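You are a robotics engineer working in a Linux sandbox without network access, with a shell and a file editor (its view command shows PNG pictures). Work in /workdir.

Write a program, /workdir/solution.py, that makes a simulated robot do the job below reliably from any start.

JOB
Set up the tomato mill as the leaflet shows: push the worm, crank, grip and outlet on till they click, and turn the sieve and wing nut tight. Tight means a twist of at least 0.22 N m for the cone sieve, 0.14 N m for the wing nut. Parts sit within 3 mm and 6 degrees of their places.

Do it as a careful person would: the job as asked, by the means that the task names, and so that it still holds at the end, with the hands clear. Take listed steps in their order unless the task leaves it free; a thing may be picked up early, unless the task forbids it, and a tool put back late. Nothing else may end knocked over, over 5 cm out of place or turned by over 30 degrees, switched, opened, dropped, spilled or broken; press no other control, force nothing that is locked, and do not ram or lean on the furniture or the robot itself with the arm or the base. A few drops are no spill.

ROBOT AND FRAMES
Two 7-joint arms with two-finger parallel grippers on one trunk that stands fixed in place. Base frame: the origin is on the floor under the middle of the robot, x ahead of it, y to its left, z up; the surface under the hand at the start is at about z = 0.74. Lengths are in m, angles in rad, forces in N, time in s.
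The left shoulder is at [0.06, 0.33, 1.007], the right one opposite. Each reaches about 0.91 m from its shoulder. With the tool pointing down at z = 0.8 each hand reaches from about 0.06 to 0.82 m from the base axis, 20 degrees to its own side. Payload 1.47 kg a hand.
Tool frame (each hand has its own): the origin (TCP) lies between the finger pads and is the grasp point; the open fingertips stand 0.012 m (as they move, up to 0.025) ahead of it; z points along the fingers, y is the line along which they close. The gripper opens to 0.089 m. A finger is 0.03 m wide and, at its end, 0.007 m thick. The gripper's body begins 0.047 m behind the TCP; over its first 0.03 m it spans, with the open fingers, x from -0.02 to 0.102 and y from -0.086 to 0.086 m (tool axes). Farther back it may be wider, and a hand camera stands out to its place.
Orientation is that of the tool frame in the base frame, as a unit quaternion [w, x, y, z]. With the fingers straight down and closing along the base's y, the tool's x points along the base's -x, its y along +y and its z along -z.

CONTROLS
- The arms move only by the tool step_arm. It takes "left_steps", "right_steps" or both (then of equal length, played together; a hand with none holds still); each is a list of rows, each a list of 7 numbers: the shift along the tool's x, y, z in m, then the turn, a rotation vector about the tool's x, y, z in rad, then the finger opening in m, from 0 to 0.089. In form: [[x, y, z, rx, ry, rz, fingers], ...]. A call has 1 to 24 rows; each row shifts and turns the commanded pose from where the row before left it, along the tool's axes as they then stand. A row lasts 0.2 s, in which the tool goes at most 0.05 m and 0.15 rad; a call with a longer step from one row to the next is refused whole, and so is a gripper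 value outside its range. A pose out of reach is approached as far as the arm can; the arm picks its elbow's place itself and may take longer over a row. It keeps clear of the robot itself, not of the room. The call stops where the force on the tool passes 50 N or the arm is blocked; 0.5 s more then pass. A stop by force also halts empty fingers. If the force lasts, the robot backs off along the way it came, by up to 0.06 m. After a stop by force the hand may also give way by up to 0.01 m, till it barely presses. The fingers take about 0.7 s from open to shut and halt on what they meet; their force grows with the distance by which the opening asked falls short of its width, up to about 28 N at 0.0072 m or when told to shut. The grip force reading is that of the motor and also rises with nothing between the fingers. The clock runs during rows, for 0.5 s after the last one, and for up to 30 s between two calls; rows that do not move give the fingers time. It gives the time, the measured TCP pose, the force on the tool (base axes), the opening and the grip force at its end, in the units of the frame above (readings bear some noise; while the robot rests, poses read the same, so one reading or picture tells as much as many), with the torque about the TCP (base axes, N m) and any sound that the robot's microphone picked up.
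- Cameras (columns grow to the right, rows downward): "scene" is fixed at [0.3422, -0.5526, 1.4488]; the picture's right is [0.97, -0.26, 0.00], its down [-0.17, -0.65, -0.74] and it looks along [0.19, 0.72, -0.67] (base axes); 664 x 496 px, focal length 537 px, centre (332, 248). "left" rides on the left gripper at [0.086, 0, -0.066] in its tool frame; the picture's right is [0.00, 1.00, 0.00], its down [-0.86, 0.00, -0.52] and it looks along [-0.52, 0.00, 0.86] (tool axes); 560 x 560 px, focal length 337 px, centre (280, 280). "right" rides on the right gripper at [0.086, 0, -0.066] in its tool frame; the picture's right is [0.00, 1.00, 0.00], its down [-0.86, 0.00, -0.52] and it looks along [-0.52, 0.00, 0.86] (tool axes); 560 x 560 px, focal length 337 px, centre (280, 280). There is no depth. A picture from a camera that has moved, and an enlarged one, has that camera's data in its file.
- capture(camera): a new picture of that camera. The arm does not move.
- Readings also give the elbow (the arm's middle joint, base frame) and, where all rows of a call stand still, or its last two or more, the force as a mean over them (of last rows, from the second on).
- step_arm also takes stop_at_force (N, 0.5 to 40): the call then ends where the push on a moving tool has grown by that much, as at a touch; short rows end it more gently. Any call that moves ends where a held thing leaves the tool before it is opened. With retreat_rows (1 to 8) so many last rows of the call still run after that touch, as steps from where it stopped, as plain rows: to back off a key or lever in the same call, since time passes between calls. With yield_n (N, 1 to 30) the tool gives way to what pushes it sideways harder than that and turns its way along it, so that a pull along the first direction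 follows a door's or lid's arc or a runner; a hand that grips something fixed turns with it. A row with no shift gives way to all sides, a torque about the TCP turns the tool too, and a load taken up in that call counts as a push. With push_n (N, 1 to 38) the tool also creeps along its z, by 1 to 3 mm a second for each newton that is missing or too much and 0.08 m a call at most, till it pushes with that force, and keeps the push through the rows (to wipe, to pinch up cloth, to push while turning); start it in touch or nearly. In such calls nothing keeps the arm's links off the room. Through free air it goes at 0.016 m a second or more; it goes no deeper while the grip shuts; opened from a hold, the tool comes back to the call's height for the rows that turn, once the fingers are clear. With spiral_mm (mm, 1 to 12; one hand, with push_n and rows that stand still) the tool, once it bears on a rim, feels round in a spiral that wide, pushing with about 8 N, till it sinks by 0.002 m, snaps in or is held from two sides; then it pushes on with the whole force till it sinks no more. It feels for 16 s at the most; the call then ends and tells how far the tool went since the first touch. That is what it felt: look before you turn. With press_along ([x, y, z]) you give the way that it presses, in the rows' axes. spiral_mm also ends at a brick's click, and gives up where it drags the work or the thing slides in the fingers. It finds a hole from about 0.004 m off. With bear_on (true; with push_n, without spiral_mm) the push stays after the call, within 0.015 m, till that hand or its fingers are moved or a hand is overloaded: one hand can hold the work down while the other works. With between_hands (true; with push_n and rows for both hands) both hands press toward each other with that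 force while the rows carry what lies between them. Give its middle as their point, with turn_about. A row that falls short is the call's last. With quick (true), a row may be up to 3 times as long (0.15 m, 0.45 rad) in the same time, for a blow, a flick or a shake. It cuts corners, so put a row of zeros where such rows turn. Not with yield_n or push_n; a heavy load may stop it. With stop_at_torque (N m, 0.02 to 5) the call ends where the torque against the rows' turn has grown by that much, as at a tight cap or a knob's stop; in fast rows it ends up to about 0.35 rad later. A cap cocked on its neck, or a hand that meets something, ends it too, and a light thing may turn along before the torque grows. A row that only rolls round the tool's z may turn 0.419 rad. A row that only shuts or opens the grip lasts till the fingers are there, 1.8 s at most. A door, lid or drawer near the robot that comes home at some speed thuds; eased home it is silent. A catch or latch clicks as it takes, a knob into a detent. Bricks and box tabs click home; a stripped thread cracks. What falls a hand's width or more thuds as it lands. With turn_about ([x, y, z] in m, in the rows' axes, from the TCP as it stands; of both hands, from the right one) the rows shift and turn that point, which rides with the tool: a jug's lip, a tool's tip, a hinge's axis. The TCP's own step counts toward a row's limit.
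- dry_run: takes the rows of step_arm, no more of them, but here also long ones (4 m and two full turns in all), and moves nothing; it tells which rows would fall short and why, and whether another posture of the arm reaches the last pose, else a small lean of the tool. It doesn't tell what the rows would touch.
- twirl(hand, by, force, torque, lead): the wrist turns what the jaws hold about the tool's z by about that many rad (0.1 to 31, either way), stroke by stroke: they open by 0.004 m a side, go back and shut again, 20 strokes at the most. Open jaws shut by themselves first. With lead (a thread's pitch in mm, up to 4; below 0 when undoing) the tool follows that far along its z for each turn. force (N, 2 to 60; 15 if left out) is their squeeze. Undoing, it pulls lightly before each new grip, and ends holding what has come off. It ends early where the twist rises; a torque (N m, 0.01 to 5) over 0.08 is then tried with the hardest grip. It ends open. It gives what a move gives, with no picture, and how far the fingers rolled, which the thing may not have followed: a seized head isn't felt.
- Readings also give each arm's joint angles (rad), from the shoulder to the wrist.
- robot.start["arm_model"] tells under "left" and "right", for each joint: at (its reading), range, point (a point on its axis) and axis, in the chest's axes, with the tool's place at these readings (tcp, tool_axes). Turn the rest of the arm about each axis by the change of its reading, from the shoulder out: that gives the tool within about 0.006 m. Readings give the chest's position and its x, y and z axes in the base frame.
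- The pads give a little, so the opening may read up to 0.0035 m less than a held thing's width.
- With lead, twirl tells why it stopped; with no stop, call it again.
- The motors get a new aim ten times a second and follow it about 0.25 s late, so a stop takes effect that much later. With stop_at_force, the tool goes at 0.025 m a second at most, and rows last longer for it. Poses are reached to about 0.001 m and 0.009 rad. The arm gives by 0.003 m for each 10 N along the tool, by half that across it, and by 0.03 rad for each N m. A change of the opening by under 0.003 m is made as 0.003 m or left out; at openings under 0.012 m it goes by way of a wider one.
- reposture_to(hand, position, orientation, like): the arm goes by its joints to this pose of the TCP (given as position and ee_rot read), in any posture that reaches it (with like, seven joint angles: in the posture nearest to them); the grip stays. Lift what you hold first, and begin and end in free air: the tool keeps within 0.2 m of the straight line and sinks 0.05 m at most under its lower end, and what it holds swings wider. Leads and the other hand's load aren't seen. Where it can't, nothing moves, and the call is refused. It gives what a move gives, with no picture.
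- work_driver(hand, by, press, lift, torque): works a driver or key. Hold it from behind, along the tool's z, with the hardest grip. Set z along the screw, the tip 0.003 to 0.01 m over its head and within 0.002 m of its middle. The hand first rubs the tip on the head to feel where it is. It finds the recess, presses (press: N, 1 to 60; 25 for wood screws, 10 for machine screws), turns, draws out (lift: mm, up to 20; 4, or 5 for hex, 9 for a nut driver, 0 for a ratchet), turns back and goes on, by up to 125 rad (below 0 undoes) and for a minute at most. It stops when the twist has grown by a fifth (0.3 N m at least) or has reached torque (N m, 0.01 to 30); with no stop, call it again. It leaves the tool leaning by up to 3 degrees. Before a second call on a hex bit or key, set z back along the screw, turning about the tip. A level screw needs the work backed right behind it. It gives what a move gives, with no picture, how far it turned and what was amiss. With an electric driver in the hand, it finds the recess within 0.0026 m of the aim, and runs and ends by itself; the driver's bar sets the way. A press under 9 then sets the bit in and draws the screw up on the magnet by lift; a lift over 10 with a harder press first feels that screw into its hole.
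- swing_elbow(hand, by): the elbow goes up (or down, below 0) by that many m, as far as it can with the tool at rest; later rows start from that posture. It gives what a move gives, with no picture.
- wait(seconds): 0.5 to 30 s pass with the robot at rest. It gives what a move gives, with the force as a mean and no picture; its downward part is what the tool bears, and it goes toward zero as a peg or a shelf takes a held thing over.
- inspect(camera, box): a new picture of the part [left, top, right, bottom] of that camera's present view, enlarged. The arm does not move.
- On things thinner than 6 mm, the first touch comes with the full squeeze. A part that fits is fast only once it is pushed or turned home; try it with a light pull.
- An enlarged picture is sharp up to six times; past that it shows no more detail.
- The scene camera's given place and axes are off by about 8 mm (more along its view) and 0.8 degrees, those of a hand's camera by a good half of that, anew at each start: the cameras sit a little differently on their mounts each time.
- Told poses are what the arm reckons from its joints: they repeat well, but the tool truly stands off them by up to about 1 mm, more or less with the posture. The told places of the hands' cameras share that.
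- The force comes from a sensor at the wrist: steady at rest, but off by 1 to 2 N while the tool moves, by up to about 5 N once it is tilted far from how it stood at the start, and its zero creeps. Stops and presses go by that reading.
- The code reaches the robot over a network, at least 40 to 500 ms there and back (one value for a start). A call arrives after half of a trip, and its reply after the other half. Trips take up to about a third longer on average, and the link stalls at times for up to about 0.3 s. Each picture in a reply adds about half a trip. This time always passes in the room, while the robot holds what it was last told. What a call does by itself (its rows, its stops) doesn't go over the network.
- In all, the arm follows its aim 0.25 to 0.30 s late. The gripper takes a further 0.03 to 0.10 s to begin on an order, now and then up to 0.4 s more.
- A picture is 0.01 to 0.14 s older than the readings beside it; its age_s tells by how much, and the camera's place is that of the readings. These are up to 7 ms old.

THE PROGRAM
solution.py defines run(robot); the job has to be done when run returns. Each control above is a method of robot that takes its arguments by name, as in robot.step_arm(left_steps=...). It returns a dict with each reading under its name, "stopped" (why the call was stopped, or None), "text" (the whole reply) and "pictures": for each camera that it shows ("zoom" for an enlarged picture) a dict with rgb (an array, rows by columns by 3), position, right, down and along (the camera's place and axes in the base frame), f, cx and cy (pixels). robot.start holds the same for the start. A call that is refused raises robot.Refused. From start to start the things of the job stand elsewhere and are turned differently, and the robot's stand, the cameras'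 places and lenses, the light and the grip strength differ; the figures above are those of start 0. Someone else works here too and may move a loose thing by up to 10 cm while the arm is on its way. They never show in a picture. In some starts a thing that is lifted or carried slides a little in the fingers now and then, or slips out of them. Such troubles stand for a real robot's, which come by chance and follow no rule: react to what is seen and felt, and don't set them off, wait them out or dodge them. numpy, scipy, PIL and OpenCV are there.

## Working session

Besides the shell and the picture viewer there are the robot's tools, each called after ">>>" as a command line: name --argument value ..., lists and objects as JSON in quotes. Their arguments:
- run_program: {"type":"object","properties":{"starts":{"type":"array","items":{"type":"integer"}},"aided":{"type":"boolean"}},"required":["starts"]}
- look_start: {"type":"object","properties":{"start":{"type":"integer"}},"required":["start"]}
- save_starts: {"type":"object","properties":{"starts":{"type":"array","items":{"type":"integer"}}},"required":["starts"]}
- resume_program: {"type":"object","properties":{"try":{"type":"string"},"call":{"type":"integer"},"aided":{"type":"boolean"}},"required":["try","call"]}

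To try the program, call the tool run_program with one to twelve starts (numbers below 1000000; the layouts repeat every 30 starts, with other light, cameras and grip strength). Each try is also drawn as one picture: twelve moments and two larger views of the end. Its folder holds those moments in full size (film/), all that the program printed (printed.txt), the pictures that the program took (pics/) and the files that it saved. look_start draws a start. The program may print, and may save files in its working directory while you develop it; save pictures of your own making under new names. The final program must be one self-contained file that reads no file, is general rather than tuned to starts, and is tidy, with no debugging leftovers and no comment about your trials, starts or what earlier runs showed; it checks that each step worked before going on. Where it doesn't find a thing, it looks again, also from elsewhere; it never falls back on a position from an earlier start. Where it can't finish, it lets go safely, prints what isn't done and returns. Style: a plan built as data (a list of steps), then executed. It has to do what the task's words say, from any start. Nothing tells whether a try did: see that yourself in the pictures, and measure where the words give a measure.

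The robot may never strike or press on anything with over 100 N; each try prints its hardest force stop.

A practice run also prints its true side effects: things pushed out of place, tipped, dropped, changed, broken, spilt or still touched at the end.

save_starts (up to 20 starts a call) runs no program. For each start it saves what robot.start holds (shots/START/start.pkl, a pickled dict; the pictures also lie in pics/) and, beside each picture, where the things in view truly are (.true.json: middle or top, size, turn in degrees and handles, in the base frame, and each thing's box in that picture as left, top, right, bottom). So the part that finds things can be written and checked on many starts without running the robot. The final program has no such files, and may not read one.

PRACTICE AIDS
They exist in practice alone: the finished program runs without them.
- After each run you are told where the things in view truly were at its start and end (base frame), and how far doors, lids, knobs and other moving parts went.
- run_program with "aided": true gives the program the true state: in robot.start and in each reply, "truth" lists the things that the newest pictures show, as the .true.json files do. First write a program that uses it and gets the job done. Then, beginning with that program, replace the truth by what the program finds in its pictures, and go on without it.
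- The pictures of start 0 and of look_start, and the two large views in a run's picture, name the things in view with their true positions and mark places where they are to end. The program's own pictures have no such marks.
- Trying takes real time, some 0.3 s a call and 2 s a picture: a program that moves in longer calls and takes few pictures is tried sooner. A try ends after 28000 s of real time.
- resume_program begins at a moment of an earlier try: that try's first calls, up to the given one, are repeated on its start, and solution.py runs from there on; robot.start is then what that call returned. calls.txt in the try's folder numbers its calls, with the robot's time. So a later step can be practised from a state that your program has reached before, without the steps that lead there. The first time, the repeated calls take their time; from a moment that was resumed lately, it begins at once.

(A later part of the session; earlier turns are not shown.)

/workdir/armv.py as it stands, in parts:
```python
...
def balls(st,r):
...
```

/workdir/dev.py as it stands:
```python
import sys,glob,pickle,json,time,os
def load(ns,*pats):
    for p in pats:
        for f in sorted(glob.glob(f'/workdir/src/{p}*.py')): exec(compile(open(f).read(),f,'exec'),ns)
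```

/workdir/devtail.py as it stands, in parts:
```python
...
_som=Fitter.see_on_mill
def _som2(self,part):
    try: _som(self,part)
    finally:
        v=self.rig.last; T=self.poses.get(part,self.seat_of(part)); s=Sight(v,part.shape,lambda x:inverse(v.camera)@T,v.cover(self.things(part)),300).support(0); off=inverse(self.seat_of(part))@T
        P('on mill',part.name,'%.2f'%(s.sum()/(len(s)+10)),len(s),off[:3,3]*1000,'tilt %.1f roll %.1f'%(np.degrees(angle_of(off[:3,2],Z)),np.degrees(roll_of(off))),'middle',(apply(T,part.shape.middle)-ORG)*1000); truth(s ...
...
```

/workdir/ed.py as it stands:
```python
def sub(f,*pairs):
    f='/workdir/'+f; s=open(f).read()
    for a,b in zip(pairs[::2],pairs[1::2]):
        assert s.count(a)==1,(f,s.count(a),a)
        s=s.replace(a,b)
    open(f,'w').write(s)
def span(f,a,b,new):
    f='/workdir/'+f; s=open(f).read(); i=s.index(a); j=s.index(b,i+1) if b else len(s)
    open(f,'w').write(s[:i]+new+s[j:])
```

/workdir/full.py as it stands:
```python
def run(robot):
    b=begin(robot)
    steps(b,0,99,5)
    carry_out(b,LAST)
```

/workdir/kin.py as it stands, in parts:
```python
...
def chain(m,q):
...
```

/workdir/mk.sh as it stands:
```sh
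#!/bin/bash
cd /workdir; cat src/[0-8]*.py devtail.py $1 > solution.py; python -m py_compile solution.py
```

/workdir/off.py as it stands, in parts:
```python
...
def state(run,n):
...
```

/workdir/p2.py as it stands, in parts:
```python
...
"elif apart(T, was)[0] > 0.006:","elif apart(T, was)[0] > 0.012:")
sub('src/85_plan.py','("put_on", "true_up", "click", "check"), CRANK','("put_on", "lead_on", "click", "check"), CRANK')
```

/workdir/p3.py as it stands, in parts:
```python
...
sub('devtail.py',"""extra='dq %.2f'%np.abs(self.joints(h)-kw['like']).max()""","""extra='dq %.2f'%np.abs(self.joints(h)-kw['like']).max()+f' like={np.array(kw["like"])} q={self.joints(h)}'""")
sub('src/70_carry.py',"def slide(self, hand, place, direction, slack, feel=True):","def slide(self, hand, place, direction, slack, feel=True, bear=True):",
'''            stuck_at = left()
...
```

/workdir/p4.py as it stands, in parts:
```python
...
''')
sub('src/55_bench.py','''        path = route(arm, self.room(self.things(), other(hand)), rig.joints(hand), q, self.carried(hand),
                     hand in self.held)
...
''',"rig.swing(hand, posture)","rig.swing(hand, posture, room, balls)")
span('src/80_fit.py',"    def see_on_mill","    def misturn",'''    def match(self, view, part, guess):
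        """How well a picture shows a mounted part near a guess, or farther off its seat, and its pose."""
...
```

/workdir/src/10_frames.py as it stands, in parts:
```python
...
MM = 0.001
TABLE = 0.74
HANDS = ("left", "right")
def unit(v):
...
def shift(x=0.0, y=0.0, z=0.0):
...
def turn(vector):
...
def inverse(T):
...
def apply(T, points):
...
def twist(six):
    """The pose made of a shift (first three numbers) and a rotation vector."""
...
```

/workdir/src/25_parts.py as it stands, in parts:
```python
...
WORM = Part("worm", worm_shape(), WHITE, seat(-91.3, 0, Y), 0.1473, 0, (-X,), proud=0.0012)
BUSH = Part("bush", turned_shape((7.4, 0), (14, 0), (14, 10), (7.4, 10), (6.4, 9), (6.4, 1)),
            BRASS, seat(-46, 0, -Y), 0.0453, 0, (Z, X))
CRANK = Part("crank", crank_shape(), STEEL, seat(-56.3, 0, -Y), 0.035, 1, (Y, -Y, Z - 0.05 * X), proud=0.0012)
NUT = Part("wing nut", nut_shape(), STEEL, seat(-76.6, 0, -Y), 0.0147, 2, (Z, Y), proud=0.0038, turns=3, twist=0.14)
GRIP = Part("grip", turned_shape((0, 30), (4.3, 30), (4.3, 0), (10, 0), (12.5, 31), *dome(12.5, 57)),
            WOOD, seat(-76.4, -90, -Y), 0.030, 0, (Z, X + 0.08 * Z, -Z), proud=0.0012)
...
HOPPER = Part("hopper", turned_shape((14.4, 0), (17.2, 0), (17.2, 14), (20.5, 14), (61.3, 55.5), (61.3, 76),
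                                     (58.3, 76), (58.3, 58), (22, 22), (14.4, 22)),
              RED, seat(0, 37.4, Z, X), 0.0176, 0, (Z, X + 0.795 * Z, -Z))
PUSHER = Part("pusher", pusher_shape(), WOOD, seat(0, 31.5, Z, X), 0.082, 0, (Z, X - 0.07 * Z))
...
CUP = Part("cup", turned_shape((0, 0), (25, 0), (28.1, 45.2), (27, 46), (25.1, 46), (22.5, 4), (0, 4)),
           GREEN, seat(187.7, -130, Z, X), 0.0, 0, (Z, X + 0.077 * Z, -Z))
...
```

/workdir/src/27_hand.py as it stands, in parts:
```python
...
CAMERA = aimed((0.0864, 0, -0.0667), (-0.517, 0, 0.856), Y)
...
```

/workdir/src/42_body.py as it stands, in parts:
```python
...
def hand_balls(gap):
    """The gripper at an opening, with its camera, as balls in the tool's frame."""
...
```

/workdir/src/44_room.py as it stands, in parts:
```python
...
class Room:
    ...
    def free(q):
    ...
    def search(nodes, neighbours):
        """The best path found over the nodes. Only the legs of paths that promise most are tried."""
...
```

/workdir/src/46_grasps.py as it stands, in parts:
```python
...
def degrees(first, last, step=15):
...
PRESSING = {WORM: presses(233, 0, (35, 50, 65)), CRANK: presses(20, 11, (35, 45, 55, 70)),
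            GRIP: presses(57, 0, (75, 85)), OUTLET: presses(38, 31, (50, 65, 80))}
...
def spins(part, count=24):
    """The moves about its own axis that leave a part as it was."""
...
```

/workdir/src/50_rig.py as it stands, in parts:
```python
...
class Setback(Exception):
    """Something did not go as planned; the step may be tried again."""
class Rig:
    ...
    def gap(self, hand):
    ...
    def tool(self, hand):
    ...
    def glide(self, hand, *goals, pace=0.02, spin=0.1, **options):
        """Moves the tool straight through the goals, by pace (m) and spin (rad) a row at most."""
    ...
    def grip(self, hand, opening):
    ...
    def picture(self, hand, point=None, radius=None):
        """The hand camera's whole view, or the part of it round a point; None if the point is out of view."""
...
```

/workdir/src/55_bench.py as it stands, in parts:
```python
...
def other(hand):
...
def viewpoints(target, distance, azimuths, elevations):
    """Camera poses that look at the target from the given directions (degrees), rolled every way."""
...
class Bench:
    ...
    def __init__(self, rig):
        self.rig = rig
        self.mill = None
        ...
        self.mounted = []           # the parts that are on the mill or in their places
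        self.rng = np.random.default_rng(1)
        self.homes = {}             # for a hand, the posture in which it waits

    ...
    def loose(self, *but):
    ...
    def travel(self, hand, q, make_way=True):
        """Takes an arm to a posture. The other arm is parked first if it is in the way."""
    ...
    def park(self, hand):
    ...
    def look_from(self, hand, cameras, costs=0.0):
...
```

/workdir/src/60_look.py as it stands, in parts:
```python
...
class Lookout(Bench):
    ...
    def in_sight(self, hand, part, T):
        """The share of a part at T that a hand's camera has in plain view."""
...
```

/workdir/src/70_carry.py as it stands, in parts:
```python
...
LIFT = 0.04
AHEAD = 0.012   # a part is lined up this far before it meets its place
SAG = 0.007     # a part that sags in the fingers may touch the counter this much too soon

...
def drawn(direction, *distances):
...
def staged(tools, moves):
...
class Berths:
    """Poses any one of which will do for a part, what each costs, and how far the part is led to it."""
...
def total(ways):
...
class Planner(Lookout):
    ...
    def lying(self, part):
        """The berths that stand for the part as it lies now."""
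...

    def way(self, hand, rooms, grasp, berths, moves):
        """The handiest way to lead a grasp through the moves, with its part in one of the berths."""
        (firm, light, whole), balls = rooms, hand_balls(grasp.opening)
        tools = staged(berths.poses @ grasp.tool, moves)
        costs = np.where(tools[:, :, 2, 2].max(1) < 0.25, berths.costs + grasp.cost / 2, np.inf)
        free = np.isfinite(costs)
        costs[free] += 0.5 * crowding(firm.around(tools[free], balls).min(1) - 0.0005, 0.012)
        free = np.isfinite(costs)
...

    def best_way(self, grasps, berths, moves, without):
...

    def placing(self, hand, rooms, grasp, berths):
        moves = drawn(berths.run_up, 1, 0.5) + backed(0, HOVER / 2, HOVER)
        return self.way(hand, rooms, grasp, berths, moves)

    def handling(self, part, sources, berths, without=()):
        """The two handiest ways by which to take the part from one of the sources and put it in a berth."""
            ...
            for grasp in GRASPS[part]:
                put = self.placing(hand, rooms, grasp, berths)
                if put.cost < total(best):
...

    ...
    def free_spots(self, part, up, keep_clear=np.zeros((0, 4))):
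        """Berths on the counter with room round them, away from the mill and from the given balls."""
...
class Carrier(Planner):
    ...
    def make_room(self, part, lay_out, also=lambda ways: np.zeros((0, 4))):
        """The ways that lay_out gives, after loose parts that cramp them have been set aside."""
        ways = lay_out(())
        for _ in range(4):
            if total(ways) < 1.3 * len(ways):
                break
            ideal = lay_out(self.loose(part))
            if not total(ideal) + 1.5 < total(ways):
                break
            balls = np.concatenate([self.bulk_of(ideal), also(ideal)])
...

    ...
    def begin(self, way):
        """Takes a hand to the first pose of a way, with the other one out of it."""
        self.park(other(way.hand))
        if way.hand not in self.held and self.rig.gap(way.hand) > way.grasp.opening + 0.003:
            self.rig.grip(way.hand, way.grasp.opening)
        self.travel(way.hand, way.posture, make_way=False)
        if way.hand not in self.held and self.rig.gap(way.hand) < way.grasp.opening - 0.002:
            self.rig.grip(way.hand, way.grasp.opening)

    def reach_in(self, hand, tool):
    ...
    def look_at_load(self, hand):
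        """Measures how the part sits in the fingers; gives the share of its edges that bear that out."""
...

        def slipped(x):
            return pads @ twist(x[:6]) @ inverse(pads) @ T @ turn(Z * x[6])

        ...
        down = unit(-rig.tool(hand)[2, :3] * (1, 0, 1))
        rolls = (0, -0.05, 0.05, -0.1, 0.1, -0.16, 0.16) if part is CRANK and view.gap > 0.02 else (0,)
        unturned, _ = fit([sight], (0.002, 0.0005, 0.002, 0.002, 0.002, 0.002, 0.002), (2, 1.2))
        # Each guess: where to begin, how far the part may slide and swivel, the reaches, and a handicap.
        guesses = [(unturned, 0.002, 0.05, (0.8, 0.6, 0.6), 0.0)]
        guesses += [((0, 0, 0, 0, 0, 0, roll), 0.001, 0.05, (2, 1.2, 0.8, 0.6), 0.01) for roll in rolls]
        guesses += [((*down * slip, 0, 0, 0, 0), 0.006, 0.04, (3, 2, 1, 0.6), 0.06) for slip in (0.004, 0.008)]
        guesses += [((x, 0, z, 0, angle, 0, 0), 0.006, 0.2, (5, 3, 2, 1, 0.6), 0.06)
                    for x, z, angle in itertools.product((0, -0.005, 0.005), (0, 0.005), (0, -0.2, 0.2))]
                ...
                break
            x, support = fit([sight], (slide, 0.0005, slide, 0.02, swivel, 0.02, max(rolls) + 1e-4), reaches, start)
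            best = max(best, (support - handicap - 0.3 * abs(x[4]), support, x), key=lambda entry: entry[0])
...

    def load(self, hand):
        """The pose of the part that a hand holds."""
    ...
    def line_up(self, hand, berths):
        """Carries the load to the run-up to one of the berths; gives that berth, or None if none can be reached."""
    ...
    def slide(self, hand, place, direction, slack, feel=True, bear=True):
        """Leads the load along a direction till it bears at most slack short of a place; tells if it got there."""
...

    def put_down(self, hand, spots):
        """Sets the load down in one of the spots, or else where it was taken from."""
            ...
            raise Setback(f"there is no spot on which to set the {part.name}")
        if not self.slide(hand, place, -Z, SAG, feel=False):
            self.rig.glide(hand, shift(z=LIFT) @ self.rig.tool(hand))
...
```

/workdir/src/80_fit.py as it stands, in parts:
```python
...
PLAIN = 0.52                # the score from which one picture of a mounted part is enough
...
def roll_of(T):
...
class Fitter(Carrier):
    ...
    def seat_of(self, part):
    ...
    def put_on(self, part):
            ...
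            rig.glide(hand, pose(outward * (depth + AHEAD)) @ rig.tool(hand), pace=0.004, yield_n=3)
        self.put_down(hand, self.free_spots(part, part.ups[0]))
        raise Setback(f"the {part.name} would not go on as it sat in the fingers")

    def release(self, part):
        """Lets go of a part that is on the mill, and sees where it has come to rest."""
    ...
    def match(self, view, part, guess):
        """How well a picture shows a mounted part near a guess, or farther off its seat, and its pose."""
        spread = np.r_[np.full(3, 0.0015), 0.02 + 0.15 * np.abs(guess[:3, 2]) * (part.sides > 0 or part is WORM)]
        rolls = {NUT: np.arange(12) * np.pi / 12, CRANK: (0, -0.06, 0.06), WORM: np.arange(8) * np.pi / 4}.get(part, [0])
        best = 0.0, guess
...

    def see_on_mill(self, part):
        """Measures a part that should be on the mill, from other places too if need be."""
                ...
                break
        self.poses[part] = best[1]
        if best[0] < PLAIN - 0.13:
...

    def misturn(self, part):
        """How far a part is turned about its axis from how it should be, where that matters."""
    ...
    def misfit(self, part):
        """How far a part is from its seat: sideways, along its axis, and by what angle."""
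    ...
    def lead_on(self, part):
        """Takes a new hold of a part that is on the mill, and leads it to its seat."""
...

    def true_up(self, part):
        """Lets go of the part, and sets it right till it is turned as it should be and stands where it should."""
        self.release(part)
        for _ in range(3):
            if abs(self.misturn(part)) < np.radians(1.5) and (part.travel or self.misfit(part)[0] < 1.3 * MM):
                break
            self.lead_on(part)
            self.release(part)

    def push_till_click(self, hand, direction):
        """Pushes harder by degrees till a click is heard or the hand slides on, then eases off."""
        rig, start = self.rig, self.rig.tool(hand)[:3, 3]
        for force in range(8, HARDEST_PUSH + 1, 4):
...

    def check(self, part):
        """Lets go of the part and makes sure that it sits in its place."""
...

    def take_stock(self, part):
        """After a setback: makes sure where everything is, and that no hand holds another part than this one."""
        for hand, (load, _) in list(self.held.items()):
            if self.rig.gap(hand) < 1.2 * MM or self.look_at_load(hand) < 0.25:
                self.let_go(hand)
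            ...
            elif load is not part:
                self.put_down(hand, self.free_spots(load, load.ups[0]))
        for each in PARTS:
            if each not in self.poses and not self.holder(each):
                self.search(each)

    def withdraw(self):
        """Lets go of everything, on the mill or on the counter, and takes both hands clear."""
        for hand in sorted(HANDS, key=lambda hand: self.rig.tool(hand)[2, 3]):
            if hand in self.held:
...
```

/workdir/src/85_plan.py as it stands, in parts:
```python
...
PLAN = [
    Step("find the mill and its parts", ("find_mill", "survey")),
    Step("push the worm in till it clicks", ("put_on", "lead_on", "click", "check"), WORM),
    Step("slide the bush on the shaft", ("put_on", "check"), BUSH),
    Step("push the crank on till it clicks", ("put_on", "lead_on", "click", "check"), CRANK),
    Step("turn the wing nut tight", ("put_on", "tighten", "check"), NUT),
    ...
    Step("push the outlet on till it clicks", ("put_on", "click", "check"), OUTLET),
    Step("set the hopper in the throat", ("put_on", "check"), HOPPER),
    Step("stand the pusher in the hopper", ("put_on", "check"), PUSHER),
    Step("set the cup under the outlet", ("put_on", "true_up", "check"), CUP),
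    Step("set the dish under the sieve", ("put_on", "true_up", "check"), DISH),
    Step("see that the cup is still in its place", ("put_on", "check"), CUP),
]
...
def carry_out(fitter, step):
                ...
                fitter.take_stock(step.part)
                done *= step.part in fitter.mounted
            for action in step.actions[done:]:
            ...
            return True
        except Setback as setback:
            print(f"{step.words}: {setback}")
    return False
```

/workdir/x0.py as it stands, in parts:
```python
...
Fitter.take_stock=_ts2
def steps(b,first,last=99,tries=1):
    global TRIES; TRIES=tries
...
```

```bash
cd /workdir && cp -r src src_057 && cat > p1.py <<'E'
from ed import *
sub('src/55_bench.py',
"        self.rng = np.random.default_rng(1)\n",
"        self.latest = None          # the hand and the grasp that were last used\n        self.blamed = []            # those that were last used before each setback of the present step\n        self.rng = np.random.default_rng(1)\n")
sub('src/70_carry.py',
"SAG = 0.007 ","PLAY = 0.045    # the angle by which a part may swivel as the fingers take it\nSAG = 0.007 ",
'''    def way(self, hand, rooms, grasp, berths, moves):
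        """The handiest way to lead a grasp through the moves, with its part in one of the berths."""
        (firm, light, whole), balls = rooms, hand_balls(grasp.opening)
        tools = staged(berths.poses @ grasp.tool, moves)
        costs = np.where(tools[:, :, 2, 2].max(1) < 0.25, berths.costs + grasp.cost / 2, np.inf)
''','''    def way(self, hand, rooms, grasp, berths, moves, play=0.0):
        """The handiest way to lead a grasp through the moves, with its part in one of the berths."""
        (firm, light, whole), balls = rooms, hand_balls(grasp.opening).copy()
        balls[:, 3] += play * np.maximum(np.hypot(balls[:, 0], balls[:, 2] - 0.012) - 0.02, 0)
        tools = staged(berths.poses @ grasp.tool, moves)
        dislike = grasp.cost / 2 + 0.15 * self.blamed.count((hand, grasp))
        costs = np.where(tools[:, :, 2, 2].max(1) < 0.25, berths.costs + dislike, np.inf)
''',
'''    def placing(self, hand, rooms, grasp, berths):''','''    def placing(self, hand, rooms, grasp, berths, play=0.0):''',
"return self.way(hand, rooms, grasp, berths, moves)\n","return self.way(hand, rooms, grasp, berths, moves, play)\n",
"put = self.placing(hand, rooms, grasp, berths)","put = self.placing(hand, rooms, grasp, berths, PLAY)",
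'''        ways = lay_out(())
        for _ in range(4):
            if total(ways) < 1.3 * len(ways):
                break
            ideal = lay_out(self.loose(part))
            if not total(ideal) + 1.5 < total(ways):
''','''        ways, ease = lay_out(()), 1 if len(self.blamed) < 2 else 0.3
        for _ in range(4):
            if total(ways) < 1.3 * ease * len(ways):
                break
            ideal = lay_out(self.loose(part))
            if not total(ideal) + 1.5 * ease < total(ways):
''',
'''        self.park(other(way.hand))
        if way.hand not in self.held and self.rig.gap(way.hand) > way.grasp.opening + 0.003:
            self.rig.grip(way.hand, way.grasp.opening)
        self.travel(way.hand, way.posture, make_way=False)
        if way.hand not in self.held and self.rig.gap(way.hand) < way.grasp.opening - 0.002:
            self.rig.grip(way.hand, way.grasp.opening)
''','''        rig, hand, opening, empty = self.rig, way.hand, way.grasp.opening, way.hand not in self.held
        self.park(other(hand))
        if empty:
            self.latest = hand, way.grasp
        if empty and rig.gap(hand) > opening + 0.003:
            rig.grip(hand, opening)
        self.travel(hand, way.posture, make_way=False)
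        if empty and rig.gap(hand) < opening - 0.002:
            rig.grip(hand, opening)
''',
"return pads @ twist(x[:6]) @ inverse(pads) @ T @ turn(Z * x[6])","return pads @ twist(x) @ inverse(pads) @ T",
'''        rolls = (0, -0.05, 0.05, -0.1, 0.1, -0.16, 0.16) if part is CRANK and view.gap > 0.02 else (0,)
''','',
"(0.002, 0.0005, 0.002, 0.002, 0.002, 0.002, 0.002)","(0.002, 0.0005, 0.002, 0.002, 0.002, 0.002)",
'''        guesses = [(unturned, 0.002, 0.05, (0.8, 0.6, 0.6), 0.0)]
        guesses += [((0, 0, 0, 0, 0, 0, roll), 0.001, 0.05, (2, 1.2, 0.8, 0.6), 0.01) for roll in rolls]
        guesses += [((*down * slip, 0, 0, 0, 0),''','''        guesses = [(unturned, 0.002, 0.05, (0.8, 0.6, 0.6), 0.0), (np.zeros(6), 0.001, 0.05, (2, 1.2, 0.8, 0.6), 0.01)]
        guesses += [((*down * slip, 0, 0, 0),''',
"((x, 0, z, 0, angle, 0, 0),","((x, 0, z, 0, angle, 0),",
"0.02, swivel, 0.02, max(rolls) + 1e-4)","0.02, swivel, 0.02)")
span('src/70_carry.py',"    def put_down(","        if not self.slide(hand, place, -Z, SAG",'''    def resting_berths(self, hand, spots):
        """The spots, with the load rolled so that the fingers lie level."""
        part, T = self.held[hand]
        square = 0 if part.sides else np.arctan2(T[1, 0], T[1, 1])
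        rolls = np.array([turn(Z * (square + half)) for half in ([0] if part.sides == 1 else (0, np.pi))])
        return Berths(np.concatenate(spots.poses[:, None] @ rolls), np.repeat(spots.costs, len(rolls)), spots.run_up)

    def put_down(self, hand, *choices):
        """Sets the load down in one of the given spots, else where it was taken from, else anywhere free."""
        part = self.held[hand][0]
        anywhere = (self.resting_berths(hand, self.free_spots(part, up)) for up in part.ups)
        back = Berths(self.taken_from[part][None], 0.0, LIFT * Z)
        for berths in itertools.chain([self.resting_berths(hand, spots) for spots in choices], [back], anywhere):
            place = self.line_up(hand, berths)
            if place is not None:
                break
        else:
            raise Setback(f"there is no spot on which to set the {part.name}")
''')
f='src/80_fit.py'
sub(f,"        self.put_down(hand, self.free_spots(part, part.ups[0]))\n        raise","        self.put_down(hand)\n        raise",
"self.put_down(hand, self.free_spots(load, load.ups[0]))","self.put_down(hand)",
"self.put_down(hand, self.free_spots(part, part.ups[0]))","self.put_down(hand)",
"CRANK: (0, -0.06, 0.06),","CRANK: np.arange(-3, 4) * 0.06,")
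span(f,"    def see_on_mill","        self.poses[part] = best[1]",'''    def well_placed(self, hand, part, T):
        """Whether a hand's camera happens to stand where it can measure a part at T."""
        camera = (self.rig.tool(hand) @ CAMERA)[:3, 3]
        if not part.travel:
            return camera[2] > TABLE + 0.14 and self.in_sight(hand, part, T) > 0.5
        return part is not CRANK and abs(unit(apply(T, part.shape.middle) - camera) @ T[:3, 2]) < 0.85

    def see_on_mill(self, part, from_elsewhere=False):
        """Measures a part that should be on the mill, from several places if need be."""
        rig, seat = self.rig, self.seat_of(part)
        last = inverse(seat) @ self.poses[part]
        height, roll = max(last[2, 3], 0) * (part.travel > 0), 0 if part is CRANK else roll_of(last)
        guess = seat @ shift(z=0 if from_elsewhere else height) @ turn(Z * roll)
        middle, best = apply(guess, part.shape.middle), (0.0, guess)
        hand = min(HANDS, key=lambda hand: np.linalg.norm(rig.tool(hand)[:3, 3] - middle))
        sides = [(230, 255), (180, 205)] if part is CRANK else [(150, 180, 210), (120, 240)]
        if from_elsewhere:
            sides.reverse()
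        elif self.well_placed(hand, part, guess):
            sides.insert(0, ())
        for azimuths in sides:
            if azimuths:
                self.look_from(hand, viewpoints(middle, 0.22, azimuths, (30, 45) if part.travel else (45, 55)))
            if self.in_sight(hand, part, guess) > 0.2:
                view = rig.picture(hand, middle, part.shape.radius + 0.015) or rig.picture(hand)
                best = max(best, self.match(view, part, guess), key=lambda entry: entry[0])
            if best[0] > PLAIN:
                break
''')
span(f,"    def true_up","    def push_till_click",'''    def true_up(self, part):
        """Lets go of the part, and sets it right till it is turned as it should be and stands where it should."""
        self.release(part)
        for _ in range(3):
            sideways, along, _ = self.misfit(part)
            near = along < 2 * MM + 3 * part.proud if part.travel else sideways < 1.3 * MM
            if self.rig.clicked or near and abs(self.misturn(part)) < np.radians(1.2):
                break
            self.lead_on(part)
            self.release(part)

''')
span(f,"    def check(","    def take_stock",'''    def in_place(self, part):
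        sideways, along, angle = self.misfit(part)
        return np.hypot(sideways, along) < (2.5 if part.travel else 2) * MM and angle < np.radians(5)

    def check(self, part):
        """Lets go of the part and makes sure that it sits in its place."""
        self.release(part)
        if not self.in_place(part):
            self.see_on_mill(part, from_elsewhere=True)
        if not self.in_place(part):
            sideways, along, angle = self.misfit(part)
            self.rig.clicked &= bool(along < 2 * MM)
            raise Setback(f"the {part.name} is {np.hypot(sideways, along) / MM:.1f} mm and "
                          f"{np.degrees(angle):.0f} degrees off its place")
        seat = self.seat_of(part)
        self.poses[part] = seat @ turn(Z * roll_of(inverse(seat) @ self.poses[part]))
        self.blamed.clear()

''')
sub(f,'''and that no hand holds another part than this one."""
''','''and that no hand holds another part than this one."""
        self.blamed.append(self.latest)
''',
'''                self.search(each)

    def withdraw''','''                self.search(each)
        if part is GRIP and not self.held:
            self.see_on_mill(CRANK, from_elsewhere=len(self.blamed) % 2 == 0)

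    def withdraw''')
sub('src/85_plan.py','("put_on", "check"), BUSH','("put_on", "true_up", "check"), BUSH',
'("put_on", "lead_on", "click", "check"), CRANK','("put_on", "true_up", "click", "check"), CRANK',
'("put_on", "check"), HOPPER','("put_on", "true_up", "check"), HOPPER',
'("put_on", "check"), PUSHER','("put_on", "true_up", "check"), PUSHER',
'("put_on", "check"), CUP','("put_on", "true_up", "check"), CUP',
"done *= step.part in fitter.mounted","done *= step.part in fitter.mounted and done < len(step.actions) - 1")
E
python p1.py && sed -n '/def lead_on/,/def true_up/p' src/80_fit.py
```

```text
    def lead_on(self, part):
        """Takes a new hold of a part that is on the mill, and leads it to its seat."""
        self.release(part)
        rig, T, seat = self.rig, self.poses[part], self.seat_of(part) @ shift(z=part.proud)
        off = inverse(seat) @ T
        place = seat @ turn(Z * (roll_of(off) - self.misturn(part)))
        moves = backed(HOVER, 0) + drawn(-seat[:3, 2], off[2, 3])
        way, = self.make_room(part, lambda without: [self.best_way(LEADING[part], self.lying(part), moves, (part, *without))])
        if not np.isfinite(way.cost):
            raise Setback(f"no hand can get at the {part.name}")
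        self.begin(way)
        self.seize(part, way, T)
        for _ in range(3):
            self.look_at_load(way.hand)
            goal = place @ shift(z=off[2, 3]) @ inverse(self.held[way.hand][1])
            turned = apart(rig.tool(way.hand), goal)[1]
            rig.glide(way.hand, goal, pace=0.002, spin=0.02, stop_at_force=12)
            if turned < 0.04:
                break
        if part.travel and not self.slide(way.hand, place, -seat[:3, 2], 0.005 if part is WORM else 0.002):
            raise Setback(f"the {part.name} would not go on")

    def true_up(self, part):
```

```bash
cd /workdir && cat > p2.py <<'E'
from ed import *
span('src/80_fit.py',"        for _ in range(3):\n            self.look_at_load(way.hand)","        if part.travel and not self.slide(way.hand",'''        if part is not CRANK:   # the camera sees only its hub, which tells nothing of how it is turned
            self.look_at_load(way.hand)
        rig.glide(way.hand, place @ shift(z=off[2, 3]) @ inverse(self.held[way.hand][1]),
                  pace=0.002, spin=0.02, stop_at_force=12)
''')
E
python p2.py; cat > t31.py <<'E'
from off import *; from off import _desc
import off,io,contextlib
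for s in sys.argv[1:]:
    L=open(f'runs/057_start{s}/log.txt').read(); ns=[int(n) for n in re.findall(r'\[ *(\d+)\] SNAPSHOT [a-z ]* done',L)]; out=[]
    for n,st in zip(ns,PLAN[1:12]):
        b=state(f'057_start{s}/',n); p=st.part; c=[]
        for play in (0,0.045):
            off.PLAY=play
            with contextlib.redirect_stdout(io.StringIO()):
                if p is GRIP: src=b.free_spots(p,p.ups[1])
                else: src=b.lying(p)
                c.append(b.handling(p,src,b.berths(p),b.loose(p))[1].cost)
        out.append('%s %.1f/%.1f'%(p.name[:4],*c))
        if p is NUT:
            w=b.best_way(PRESSING[CRANK],Berths(b.poses[CRANK]@spins(BUSH)),drawn(-Y,0.025,0),(CRANK,WORM,*b.loose())); out.append('PRESS %.1f'%w.cost)
    print(s,' '.join(out),flush=True)
E
(python t31.py 4 6 8 10 12 > o1.txt 2>&1 &  python t31.py 5 7 9 11 14 > o2.txt 2>&1; wait); cat o1.txt o2.txt
```

```text
Traceback (most recent call last):
  File "/workdir/t31.py", line 6, in <module>
    b=state(f'057_start{s}/',n); p=st.part; c=[]
  File "/workdir/off.py", line 7, in state
    so=sys.stdout; cwd=os.getcwd(); os.chdir('/tmp'); b=begin(None,glob.glob(f'/workdir/runs/{run}*/state_{n}.pkl')[0]); sys.stdout=so; os.chdir(cwd); return b
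                                                                   ~~~~~~~~~~~~~~~~~~~~~~~~~~~~~~~~~~~~~~~~~~~~~~~~^^^
IndexError: list index out of range
Traceback (most recent call last):
  File "/workdir/t31.py", line 6, in <module>
    b=state(f'057_start{s}/',n); p=st.part; c=[]
  File "/workdir/off.py", line 7, in state
    so=sys.stdout; cwd=os.getcwd(); os.chdir('/tmp'); b=begin(None,glob.glob(f'/workdir/runs/{run}*/state_{n}.pkl')[0]); sys.stdout=so; os.chdir(cwd); return b
                                                                   ~~~~~~~~~~~~~~~~~~~~~~~~~~~~~~~~~~~~~~~~~~~~~~~~^^^
IndexError: list index out of range
```

```bash
cd /workdir && sed -i "s#057_start{s}/',n#057_start{s}',n#" t31.py; (python t31.py 4 6 8 10 12 > o1.txt 2>&1 &  python t31.py 5 7 9 11 14 > o2.txt 2>&1; wait); cat o1.txt o2.txt
```

```text
4 worm 0.2/0.2 bush 0.2/0.2 cran 0.6/0.6 wing 2.0/inf PRESS 0.1 grip 0.2/0.3
6 worm 0.2/0.2 bush 0.3/0.3 cran 1.3/1.4 wing 0.9/1.0 PRESS 0.2 grip 0.3/0.3 siev 0.1/0.1 outl 0.1/0.1 hopp 0.1/0.1 push 0.0/0.0 cup 0.3/0.3 dish 1.0/1.0
8 worm 0.2/0.2 bush 0.4/0.4 cran 1.3/1.4 wing 0.8/0.9 PRESS 0.2 grip 0.1/0.1 siev 0.1/0.1 outl 0.1/0.1 hopp 0.1/0.1 push 0.0/0.0 cup 0.1/0.1 dish 0.8/0.8
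10 worm 0.2/0.2 bush 0.3/0.6 cran 0.9/1.0 wing inf/inf PRESS 0.1 grip 0.2/0.3 siev 0.1/0.1 outl 0.0/0.0 hopp 0.0/0.0 push 0.0/0.0 cup 0.4/0.4 dish inf/inf
12 worm 0.2/0.2 bush 0.2/0.2 cran 0.6/0.7 wing 0.2/0.3 PRESS 0.1 grip 0.4/0.4 siev 0.2/0.2 outl 0.1/0.1 hopp 0.1/0.1 push 0.0/0.0 cup 0.7/0.8 dish 0.6/0.6
5 worm 0.2/0.2 bush 0.2/0.2 cran 0.4/0.4 wing 0.6/0.7 PRESS 0.1 grip 0.5/0.5 siev 0.3/0.3 outl 0.1/0.1 hopp 0.0/0.0 push 0.0/0.0 cup 0.2/0.4 dish 0.7/0.7
7 worm 0.2/0.2 bush 0.4/0.4 cran 0.6/0.7 wing 0.2/0.3 PRESS 0.2 grip 0.3/0.3 siev 0.2/0.2 outl 0.1/0.1 hopp 0.1/0.1 push 0.1/0.1 cup 0.5/1.0 dish inf/inf
9 worm 0.2/0.2 bush 0.2/0.2 cran 0.8/0.9 wing 0.6/0.6 PRESS 0.1 grip 0.3/0.3 siev 0.2/0.2 outl 0.2/0.2 hopp 0.0/0.0 push 0.0/0.0 cup 0.3/0.3 dish 0.9/0.9
11 worm 0.2/0.2 bush 0.3/0.6 cran 1.0/0.9 wing inf/inf PRESS 0.1 grip 0.2/0.2 siev 0.1/0.1 outl 0.0/0.0 hopp 0.0/0.0 push 0.0/0.0 cup 0.2/0.2 dish 0.7/0.7
14 worm 0.2/0.2 bush 0.3/0.3 cran 1.3/1.4 wing 0.9/1.0 PRESS 0.2 grip 0.1/0.1 siev 0.2/0.2 outl 0.1/0.1 hopp 0.1/0.1 push 0.1/0.1
```

```bash
cd /workdir && cat > p3.py <<'E'
from ed import *
sub('src/85_plan.py','''        except Setback as setback:
            print(f"{step.words}: {setback}")
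''','''        except (Setback, ArithmeticError, LookupError, ValueError) as setback:
            print(f"{step.words}: {setback}")
''')
sub('devtail.py','def _som2(self,part):\n    try: _som(self,part)','def _som2(self,part,**k):\n    try: _som(self,part,**k)')
sub('x0.py',"def steps(","""_print=print
def print(*a,**k):
    e=sys.exc_info()[1]
    if e is not None and not isinstance(e,Setback) and type(e).__name__!='Refused': traceback.print_exc(file=sys.stdout)
    _print(*a,**k)
def steps(""")
E
python p3.py; ./mk.sh "x0.py full.py"
```

```text
(no output)
```

>>> run_program --starts '[16,17,18,19,20,21,22,23]' --aided true

```text
start 16: the program ran to its end; ended at 1236 s after 614 calls; force stops 0; side effects: none; picture: runs/058_start16/film.png
truly, at the start (base frame, m): brass bush middle [0.506, -0.139, 0.745], turned 84.0 degrees; red hopper middle [0.443, 0.387, 0.778], turned -10.0 degrees; beech pusher middle [0.685, 0.298, 0.796], turned 133.0 degrees; sauce dish middle [0.625, 0.418, 0.758], turned -86.0 degrees; skin cup middle [0.664, 0.201, 0.763], turned -105.0 degrees; white worm middle [0.371, 0.137, 0.766], turned 79.0 degrees; cone sieve middle [0.523, 0.243, 0.794], turned -87.0 degrees; skin outlet middle [0.545, 0.153, 0.759], turned 52.0 degrees; mill crank middle [0.384, -0.034, 0.752], turned 0.0 degrees; wing nut middle [0.521, -0.053, 0.753], turned 81.0 degrees; crank grip middle [0.476, 0.061, 0.768], turned 53.0 degrees; oak stave middle [0.495, -0.249, 0.801], turned -180.0 degrees; worm rest middle [0.369, 0.126, 0.751], turned -101.0 degrees; oak stave middle [0.535, -0.249, 0.801], turned -180.0 degrees; oak stave middle [0.495, -0.301, 0.801], turned -180.0 degrees; oak stave middle [0.575, -0.249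, 0.801], turned -180.0 degrees
truly, at the end (base frame, m): brass bush middle [0.6, -0.032, 0.87], turned 0.0 degrees; red hopper middle [0.6, 0.019, 0.945], turned -100.0 degrees; beech pusher middle [0.6, 0.018, 0.958], turned 73.0 degrees; sauce dish middle [0.6, 0.12, 0.758], turned -90.0 degrees; skin cup middle [0.6, 0.207, 0.763], turned -45.0 degrees; cone sieve middle [0.6, 0.12, 0.87], turned -180.0 degrees; skin outlet middle [0.6, 0.184, 0.87], turned -180.0 degrees; mill crank middle [0.601, -0.062, 0.825], turned 0.0 degrees; wing nut middle [0.6, -0.07, 0.87], turned 0.0 degrees; crank grip middle [0.601, -0.086, 0.78], turned 0.0 degrees; oak stave middle [0.495, -0.301, 0.801], turned -180.0 degrees; oak stave middle [0.495, -0.249, 0.801], turned -180.0 degrees; oak stave middle [0.535, -0.301, 0.801], turned -180.0 degrees; oak stave middle [0.535, -0.249, 0.801], turned -180.0 degrees; strainer disc middle [0.39, -0.265, 0.752], turned 90.0 degrees; oak stave middle [0.575, -0.301, 0.801], turned -180.0 degrees

start 17: the program ran to its end; ended at 1108 s after 613 calls; force stops 0; side effects: none; picture: runs/058_start17/film.png
truly, at the start (base frame, m): brass bush middle [0.511, 0.139, 0.745], turned 178.0 degrees; red hopper middle [0.402, 0.474, 0.778], turned -11.0 degrees; beech pusher middle [0.369, 0.059, 0.796], turned -168.0 degrees; sauce dish middle [0.554, 0.451, 0.758], turned -97.0 degrees; skin cup middle [0.485, 0.329, 0.763], turned -93.0 degrees; white worm middle [0.348, 0.241, 0.766], turned 85.0 degrees; cone sieve middle [0.524, 0.218, 0.794], turned 48.0 degrees; skin outlet middle [0.629, 0.175, 0.759], turned 27.0 degrees; mill crank middle [0.423, -0.099, 0.752], turned 12.0 degrees; wing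 nut middle [0.551, -0.041, 0.753], turned -168.0 degrees; crank grip middle [0.532, -0.109, 0.768], turned -112.0 degrees; oak stave middle [0.495, -0.199, 0.801], turned -180.0 degrees; oak stave middle [0.535, -0.199, 0.801], turned -180.0 degrees; worm rest middle [0.347, 0.231, 0.751], turned -95.0 degrees; oak stave middle [0.575, -0.199, 0.801], turned -180.0 degrees; oak stave middle [0.495, -0.251, 0.801], turned -180.0 degrees
truly, at the end (base frame, m): brass bush middle [0.6, 0.018, 0.87], turned 0.0 degrees; red hopper middle [0.601, 0.069, 0.945], turned -115.0 degrees; beech pusher middle [0.6, 0.068, 0.958], turned 163.0 degrees; sauce dish middle [0.6, 0.171, 0.758], turned -90.0 degrees; skin cup middle [0.599, 0.257, 0.763], turned 143.0 degrees; cone sieve middle [0.6, 0.171, 0.87], turned -180.0 degrees; skin outlet middle [0.6, 0.234, 0.87], turned 0.0 degrees; mill crank middle [0.6, -0.012, 0.825], turned 1.0 degrees; wing nut middle [0.6, -0.02, 0.87], turned -180.0 degrees; crank grip middle [0.6, -0.036, 0.78], turned -180.0 degrees; oak stave middle [0.495, -0.251, 0.801], turned -180.0 degrees; oak stave middle [0.495, -0.199, 0.801], turned -180.0 degrees; oak stave middle [0.535, -0.251, 0.801], turned -180.0 degrees; oak stave middle [0.535, -0.199, 0.801], turned -180.0 degrees; oak spacer middle [0.375, -0.32, 0.755], turned 90.0 degrees; oak stave middle [0.575, -0.251, 0.801], turned -180.0 degrees

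start 18: the program ran to its end; ended at 1099 s after 614 calls; force stops 0; side effects: none; picture: runs/058_start18/film.png
truly, at the start (base frame, m): brass bush middle [0.667, -0.006, 0.745], turned -1.0 degrees; red hopper middle [0.457, 0.524, 0.778], turned 11.0 degrees; beech pusher middle [0.594, -0.054, 0.796], turned 61.0 degrees; sauce dish middle [0.69, 0.395, 0.758], turned -118.0 degrees; skin cup middle [0.515, 0.392, 0.763], turned 40.0 degrees; white worm middle [0.404, 0.268, 0.766], turned 82.0 degrees; cone sieve middle [0.623, 0.269, 0.794], turned 59.0 degrees; skin outlet middle [0.53, 0.252, 0.759], turned 177.0 degrees; mill crank middle [0.444, -0.01, 0.752], turned 28.0 degrees; wing nut middle [0.55, 0.181, 0.753], turned 152.0 degrees; crank grip middle [0.557, 0.088, 0.768], turned 52.0 degrees; oak stave middle [0.545, -0.149, 0.801], turned -180.0 degrees; oak stave middle [0.545, -0.201, 0.801], turned -180.0 degrees; strainer disc middle [0.44, -0.165, 0.752], turned 90.0 degrees; oak stave middle [0.585, -0.149, 0.801], turned -180.0 degrees; oak stave middle [0.585, -0.201, 0.801], turned -180.0 degrees
truly, at the end (base frame, m): brass bush middle [0.65, 0.068, 0.87], turned 0.0 degrees; red hopper middle [0.65, 0.119, 0.945], turned -76.0 degrees; beech pusher middle [0.65, 0.12, 0.958], turned 91.0 degrees; sauce dish middle [0.649, 0.221, 0.758], turned -90.0 degrees; skin cup middle [0.649, 0.307, 0.763], turned 10.0 degrees; cone sieve middle [0.65, 0.221, 0.87], turned -180.0 degrees; skin outlet middle [0.65, 0.284, 0.87], turned 0.0 degrees; mill crank middle [0.65, 0.038, 0.825], turned 7.0 degrees; wing nut middle [0.65, 0.03, 0.87], turned -180.0 degrees; crank grip middle [0.65, 0.014, 0.78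], turned 0.0 degrees; oak stave middle [0.545, -0.201, 0.801], turned -180.0 degrees; oak stave middle [0.545, -0.149, 0.801], turned -180.0 degrees; oak spacer middle [0.425, -0.27, 0.755], turned 90.0 degrees; oak stave middle [0.585, -0.201, 0.801], turned -180.0 degrees; strainer disc middle [0.44, -0.165, 0.752], turned 90.0 degrees; oak stave middle [0.585, -0.149, 0.801], turned -180.0 degrees

start 19: the program ran to its end; ended at 1009 s after 574 calls; force stops 0; side effects: none; picture: runs/058_start19/film.png
truly, at the start (base frame, m): brass bush middle [0.283, -0.129, 0.745], turned -124.0 degrees; red hopper middle [0.262, 0.483, 0.778], turned 126.0 degrees; beech pusher middle [0.432, 0.103, 0.796], turned 122.0 degrees; sauce dish middle [0.403, 0.236, 0.758], turned 54.0 degrees; skin cup middle [0.546, 0.198, 0.763], turned 69.0 degrees; white worm middle [0.262, 0.195, 0.766], turned 89.0 degrees; cone sieve middle [0.562, 0.297, 0.794], turned 145.0 degrees; skin outlet middle [0.394, 0.416, 0.759], turned 171.0 degrees; mill crank middle [0.346, -0.03, 0.752], turned 33.0 degrees; wing nut middle [0.4, -0.115, 0.753], turned 171.0 degrees; crank grip middle [0.333, 0.111, 0.768], turned -3.0 degrees; oak stave middle [0.395, -0.199, 0.801], turned -180.0 degrees; oak stave middle [0.435, -0.199, 0.801], turned -180.0 degrees; oak stave middle [0.475, -0.199, 0.801], turned -180.0 degrees; oak stave middle [0.395, -0.251, 0.801], turned -180.0 degrees; oak stave middle [0.515, -0.199, 0.801], turned -180.0 degrees
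truly, at the end (base frame, m): brass bush middle [0.5, 0.018, 0.87], turned -180.0 degrees; red hopper middle [0.5, 0.069, 0.945], turned -8.0 degrees; beech pusher middle [0.501, 0.068, 0.958], turned 92.0 degrees; sauce dish middle [0.5, 0.171, 0.758], turned 90.0 degrees; skin cup middle [0.5, 0.257, 0.763], turned 145.0 degrees; cone sieve middle [0.5, 0.171, 0.87], turned 0.0 degrees; skin outlet middle [0.5, 0.234, 0.87], turned -180.0 degrees; mill crank middle [0.5, -0.012, 0.825], turned 180.0 degrees; wing nut middle [0.5, -0.02, 0.87], turned -180.0 degrees; crank grip middle [0.499, -0.036, 0.78], turned 180.0 degrees; oak stave middle [0.395, -0.251, 0.801], turned -180.0 degrees; oak stave middle [0.395, -0.199, 0.801], turned -180.0 degrees; oak stave middle [0.435, -0.251, 0.801], turned -180.0 degrees; oak stave middle [0.435, -0.199, 0.801], turned -180.0 degrees; oak stave middle [0.475, -0.251, 0.801], turned -180.0 degrees; oak stave middle [0.475, -0.199, 0.801], turned -180.0 degrees

start 20: the program ran to its end; ended at 1212 s after 644 calls; force stops 0; side effects: none; picture: runs/058_start20/film.png
truly, at the start (base frame, m): brass bush middle [0.455, -0.095, 0.745], turned -94.0 degrees; red hopper middle [0.361, 0.514, 0.778], turned 92.0 degrees; beech pusher middle [0.613, 0.022, 0.796], turned 63.0 degrees; sauce dish middle [0.639, 0.513, 0.758], turned -71.0 degrees; skin cup middle [0.544, 0.368, 0.763], turned -14.0 degrees; white worm middle [0.364, 0.301, 0.766], turned 78.0 degrees; cone sieve middle [0.591, 0.236, 0.794], turned 127.0 degrees; skin outlet middle [0.46, 0.237, 0.759], turned -17.0 degrees; mill crank middle [0.349, -0.009, 0.752], turned -26.0 degrees; wing nut middle [0.435, 0.138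, 0.753], turned 95.0 degrees; crank grip middle [0.445, 0.052, 0.768], turned 108.0 degrees; oak stave middle [0.445, -0.149, 0.801], turned -180.0 degrees; oak stave middle [0.485, -0.149, 0.801], turned -180.0 degrees; oak stave middle [0.445, -0.201, 0.801], turned -180.0 degrees; oak stave middle [0.525, -0.149, 0.801], turned -180.0 degrees; oak stave middle [0.485, -0.201, 0.801], turned -180.0 degrees
truly, at the end (base frame, m): brass bush middle [0.55, 0.068, 0.87], turned 0.0 degrees; red hopper middle [0.55, 0.12, 0.945], turned -12.0 degrees; beech pusher middle [0.551, 0.12, 0.958], turned 49.0 degrees; sauce dish middle [0.55, 0.221, 0.758], turned -90.0 degrees; skin cup middle [0.549, 0.307, 0.763], turned -44.0 degrees; cone sieve middle [0.55, 0.221, 0.87], turned -180.0 degrees; skin outlet middle [0.55, 0.284, 0.87], turned 0.0 degrees; mill crank middle [0.55, 0.038, 0.825], turned 2.0 degrees; wing nut middle [0.55, 0.03, 0.87], turned 0.0 degrees; crank grip middle [0.55, 0.014, 0.78], turned 0.0 degrees; oak stave middle [0.445, -0.201, 0.801], turned -180.0 degrees; oak stave middle [0.445, -0.149, 0.801], turned -180.0 degrees; oak stave middle [0.485, -0.201, 0.801], turned -180.0 degrees; oak stave middle [0.485, -0.149, 0.801], turned -180.0 degrees; oak stave middle [0.525, -0.201, 0.801], turned -180.0 degrees; oak stave middle [0.525, -0.149, 0.801], turned -180.0 degrees

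start 21: the program ran to its end; ended at 1082 s after 652 calls; force stops 0; side effects: none; picture: runs/058_start21/film.png
truly, at the start (base frame, m): brass bush middle [0.398, 0.037, 0.745], turned 41.0 degrees; red hopper middle [0.453, 0.575, 0.778], turned 97.0 degrees; beech pusher middle [0.607, 0.122, 0.796], turned 170.0 degrees; sauce dish middle [0.656, 0.587, 0.758], turned 55.0 degrees; skin cup middle [0.691, 0.331, 0.763], turned 34.0 degrees; white worm middle [0.429, 0.346, 0.766], turned 89.0 degrees; cone sieve middle [0.534, 0.428, 0.794], turned -97.0 degrees; skin outlet middle [0.654, 0.433, 0.759], turned -113.0 degrees; mill crank middle [0.437, 0.106, 0.752], turned -4.0 degrees; wing nut middle [0.475, 0.041, 0.753], turned -158.0 degrees; crank grip middle [0.584, 0.35, 0.768], turned -127.0 degrees; worm rest middle [0.429, 0.335, 0.751], turned -91.0 degrees; oak stave middle [0.545, -0.049, 0.801], turned -180.0 degrees; oak stave middle [0.545, -0.101, 0.801], turned -180.0 degrees; strainer disc middle [0.44, -0.065, 0.752], turned 90.0 degrees; oak spacer middle [0.425, -0.17, 0.755], turned 90.0 degrees
truly, at the end (base frame, m): brass bush middle [0.65, 0.168, 0.87], turned 0.0 degrees; red hopper middle [0.649, 0.219, 0.945], turned 50.0 degrees; beech pusher middle [0.649, 0.22, 0.958], turned 7.0 degrees; sauce dish middle [0.649, 0.321, 0.758], turned 90.0 degrees; skin cup middle [0.649, 0.407, 0.763], turned 3.0 degrees; cone sieve middle [0.65, 0.321, 0.87], turned 0.0 degrees; skin outlet middle [0.65, 0.384, 0.87], turned 0.0 degrees; mill crank middle [0.65, 0.138, 0.825], turned 1.0 degrees; wing nut middle [0.65, 0.13, 0.87], turned 0.0 degrees; crank grip middle [0.651, 0.114, 0.78], turned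 -180.0 degrees; oak stave middle [0.545, -0.101, 0.801], turned -180.0 degrees; oak stave middle [0.545, -0.049, 0.801], turned -180.0 degrees; oak spacer middle [0.425, -0.17, 0.755], turned 90.0 degrees; oak stave middle [0.585, -0.101, 0.801], turned -180.0 degrees; oak stave middle [0.585, -0.049, 0.801], turned -180.0 degrees; strainer disc middle [0.44, -0.065, 0.752], turned 90.0 degrees

start 22: the program ran to its end; ended at 1192 s after 667 calls; force stops 0; side effects: none; picture: runs/058_start22/film.png
truly, at the start (base frame, m): brass bush middle [0.538, 0.147, 0.745], turned -62.0 degrees; red hopper middle [0.47, 0.55, 0.778], turned 3.0 degrees; beech pusher middle [0.511, 0.206, 0.796], turned 171.0 degrees; sauce dish middle [0.614, 0.509, 0.758], turned -93.0 degrees; skin cup middle [0.656, 0.355, 0.763], turned 115.0 degrees; white worm middle [0.363, 0.288, 0.766], turned 89.0 degrees; cone sieve middle [0.486, 0.431, 0.794], turned -18.0 degrees; skin outlet middle [0.497, 0.274, 0.759], turned 133.0 degrees; mill crank middle [0.467, 0.043, 0.752], turned 1.0 degrees; wing nut middle [0.567, 0.039, 0.753], turned -61.0 degrees; crank grip middle [0.687, 0.19, 0.768], turned 134.0 degrees; oak stave middle [0.495, -0.099, 0.801], turned -180.0 degrees; oak stave middle [0.535, -0.099, 0.801], turned -180.0 degrees; oak stave middle [0.495, -0.151, 0.801], turned -180.0 degrees; oak stave middle [0.575, -0.099, 0.801], turned -180.0 degrees; oak stave middle [0.535, -0.151, 0.801], turned -180.0 degrees
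truly, at the end (base frame, m): brass bush middle [0.6, 0.118, 0.87], turned -180.0 degrees; red hopper middle [0.6, 0.169, 0.945], turned -27.0 degrees; beech pusher middle [0.601, 0.17, 0.958], turned -174.0 degrees; sauce dish middle [0.6, 0.272, 0.758], turned -90.0 degrees; skin cup middle [0.6, 0.357, 0.763], turned 146.0 degrees; white worm middle [0.6, 0.194, 0.87], turned -180.0 degrees; cone sieve middle [0.6, 0.271, 0.87], turned -180.0 degrees; skin outlet middle [0.6, 0.334, 0.87], turned 0.0 degrees; mill crank middle [0.6, 0.088, 0.825], turned 0.0 degrees; crank grip middle [0.601, 0.064, 0.78], turned -180.0 degrees; oak stave middle [0.495, -0.151, 0.801], turned -180.0 degrees; oak stave middle [0.495, -0.099, 0.801], turned -180.0 degrees; oak stave middle [0.535, -0.151, 0.801], turned -180.0 degrees; oak stave middle [0.535, -0.099, 0.801], turned -180.0 degrees; oak spacer middle [0.375, -0.22, 0.755], turned 90.0 degrees; worm rest middle [0.363, 0.278, 0.751], turned -91.0 degrees

start 23: the program ran to its end; ended at 981 s after 546 calls; force stops 0; side effects: none; picture: runs/058_start23/film.png
truly, at the start (base frame, m): brass bush middle [0.51, -0.193, 0.745], turned -155.0 degrees; red hopper middle [0.368, 0.379, 0.778], turned -28.0 degrees; beech pusher middle [0.454, -0.009, 0.796], turned 19.0 degrees; sauce dish middle [0.568, 0.414, 0.758], turned -71.0 degrees; skin cup middle [0.529, 0.297, 0.763], turned 103.0 degrees; white worm middle [0.368, 0.136, 0.766], turned 93.0 degrees; cone sieve middle [0.453, 0.194, 0.794], turned 114.0 degrees; skin outlet middle [0.589, 0.213, 0.759], turned 15.0 degrees; mill crank middle [0.347, -0.049, 0.752], turned 28.0 degrees; wing nut middle [0.538, 0.111, 0.753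], turned -118.0 degrees; crank grip middle [0.443, -0.101, 0.768], turned -98.0 degrees; oak stave middle [0.445, -0.249, 0.801], turned -180.0 degrees; oak stave middle [0.485, -0.249, 0.801], turned -180.0 degrees; oak stave middle [0.445, -0.301, 0.801], turned -180.0 degrees; oak stave middle [0.525, -0.249, 0.801], turned -180.0 degrees; oak stave middle [0.485, -0.301, 0.801], turned -180.0 degrees
truly, at the end (base frame, m): brass bush middle [0.55, -0.032, 0.87], turned -180.0 degrees; red hopper middle [0.549, 0.019, 0.945], turned -147.0 degrees; beech pusher middle [0.548, 0.019, 0.958], turned 1.0 degrees; sauce dish middle [0.568, 0.414, 0.758], turned -71.0 degrees; skin cup middle [0.55, 0.207, 0.763], turned 85.0 degrees; cone sieve middle [0.55, 0.121, 0.87], turned 0.0 degrees; skin outlet middle [0.55, 0.184, 0.87], turned -180.0 degrees; mill crank middle [0.549, -0.062, 0.825], turned 180.0 degrees; wing nut middle [0.55, -0.07, 0.87], turned 0.0 degrees; crank grip middle [0.549, -0.086, 0.78], turned -180.0 degrees; oak stave middle [0.445, -0.301, 0.801], turned -180.0 degrees; oak stave middle [0.445, -0.249, 0.801], turned -180.0 degrees; oak stave middle [0.485, -0.301, 0.801], turned -180.0 degrees; oak stave middle [0.485, -0.249, 0.801], turned -180.0 degrees; oak stave middle [0.525, -0.301, 0.801], turned -180.0 degrees; oak spacer middle [0.325, -0.37, 0.755], turned 90.0 degrees
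```

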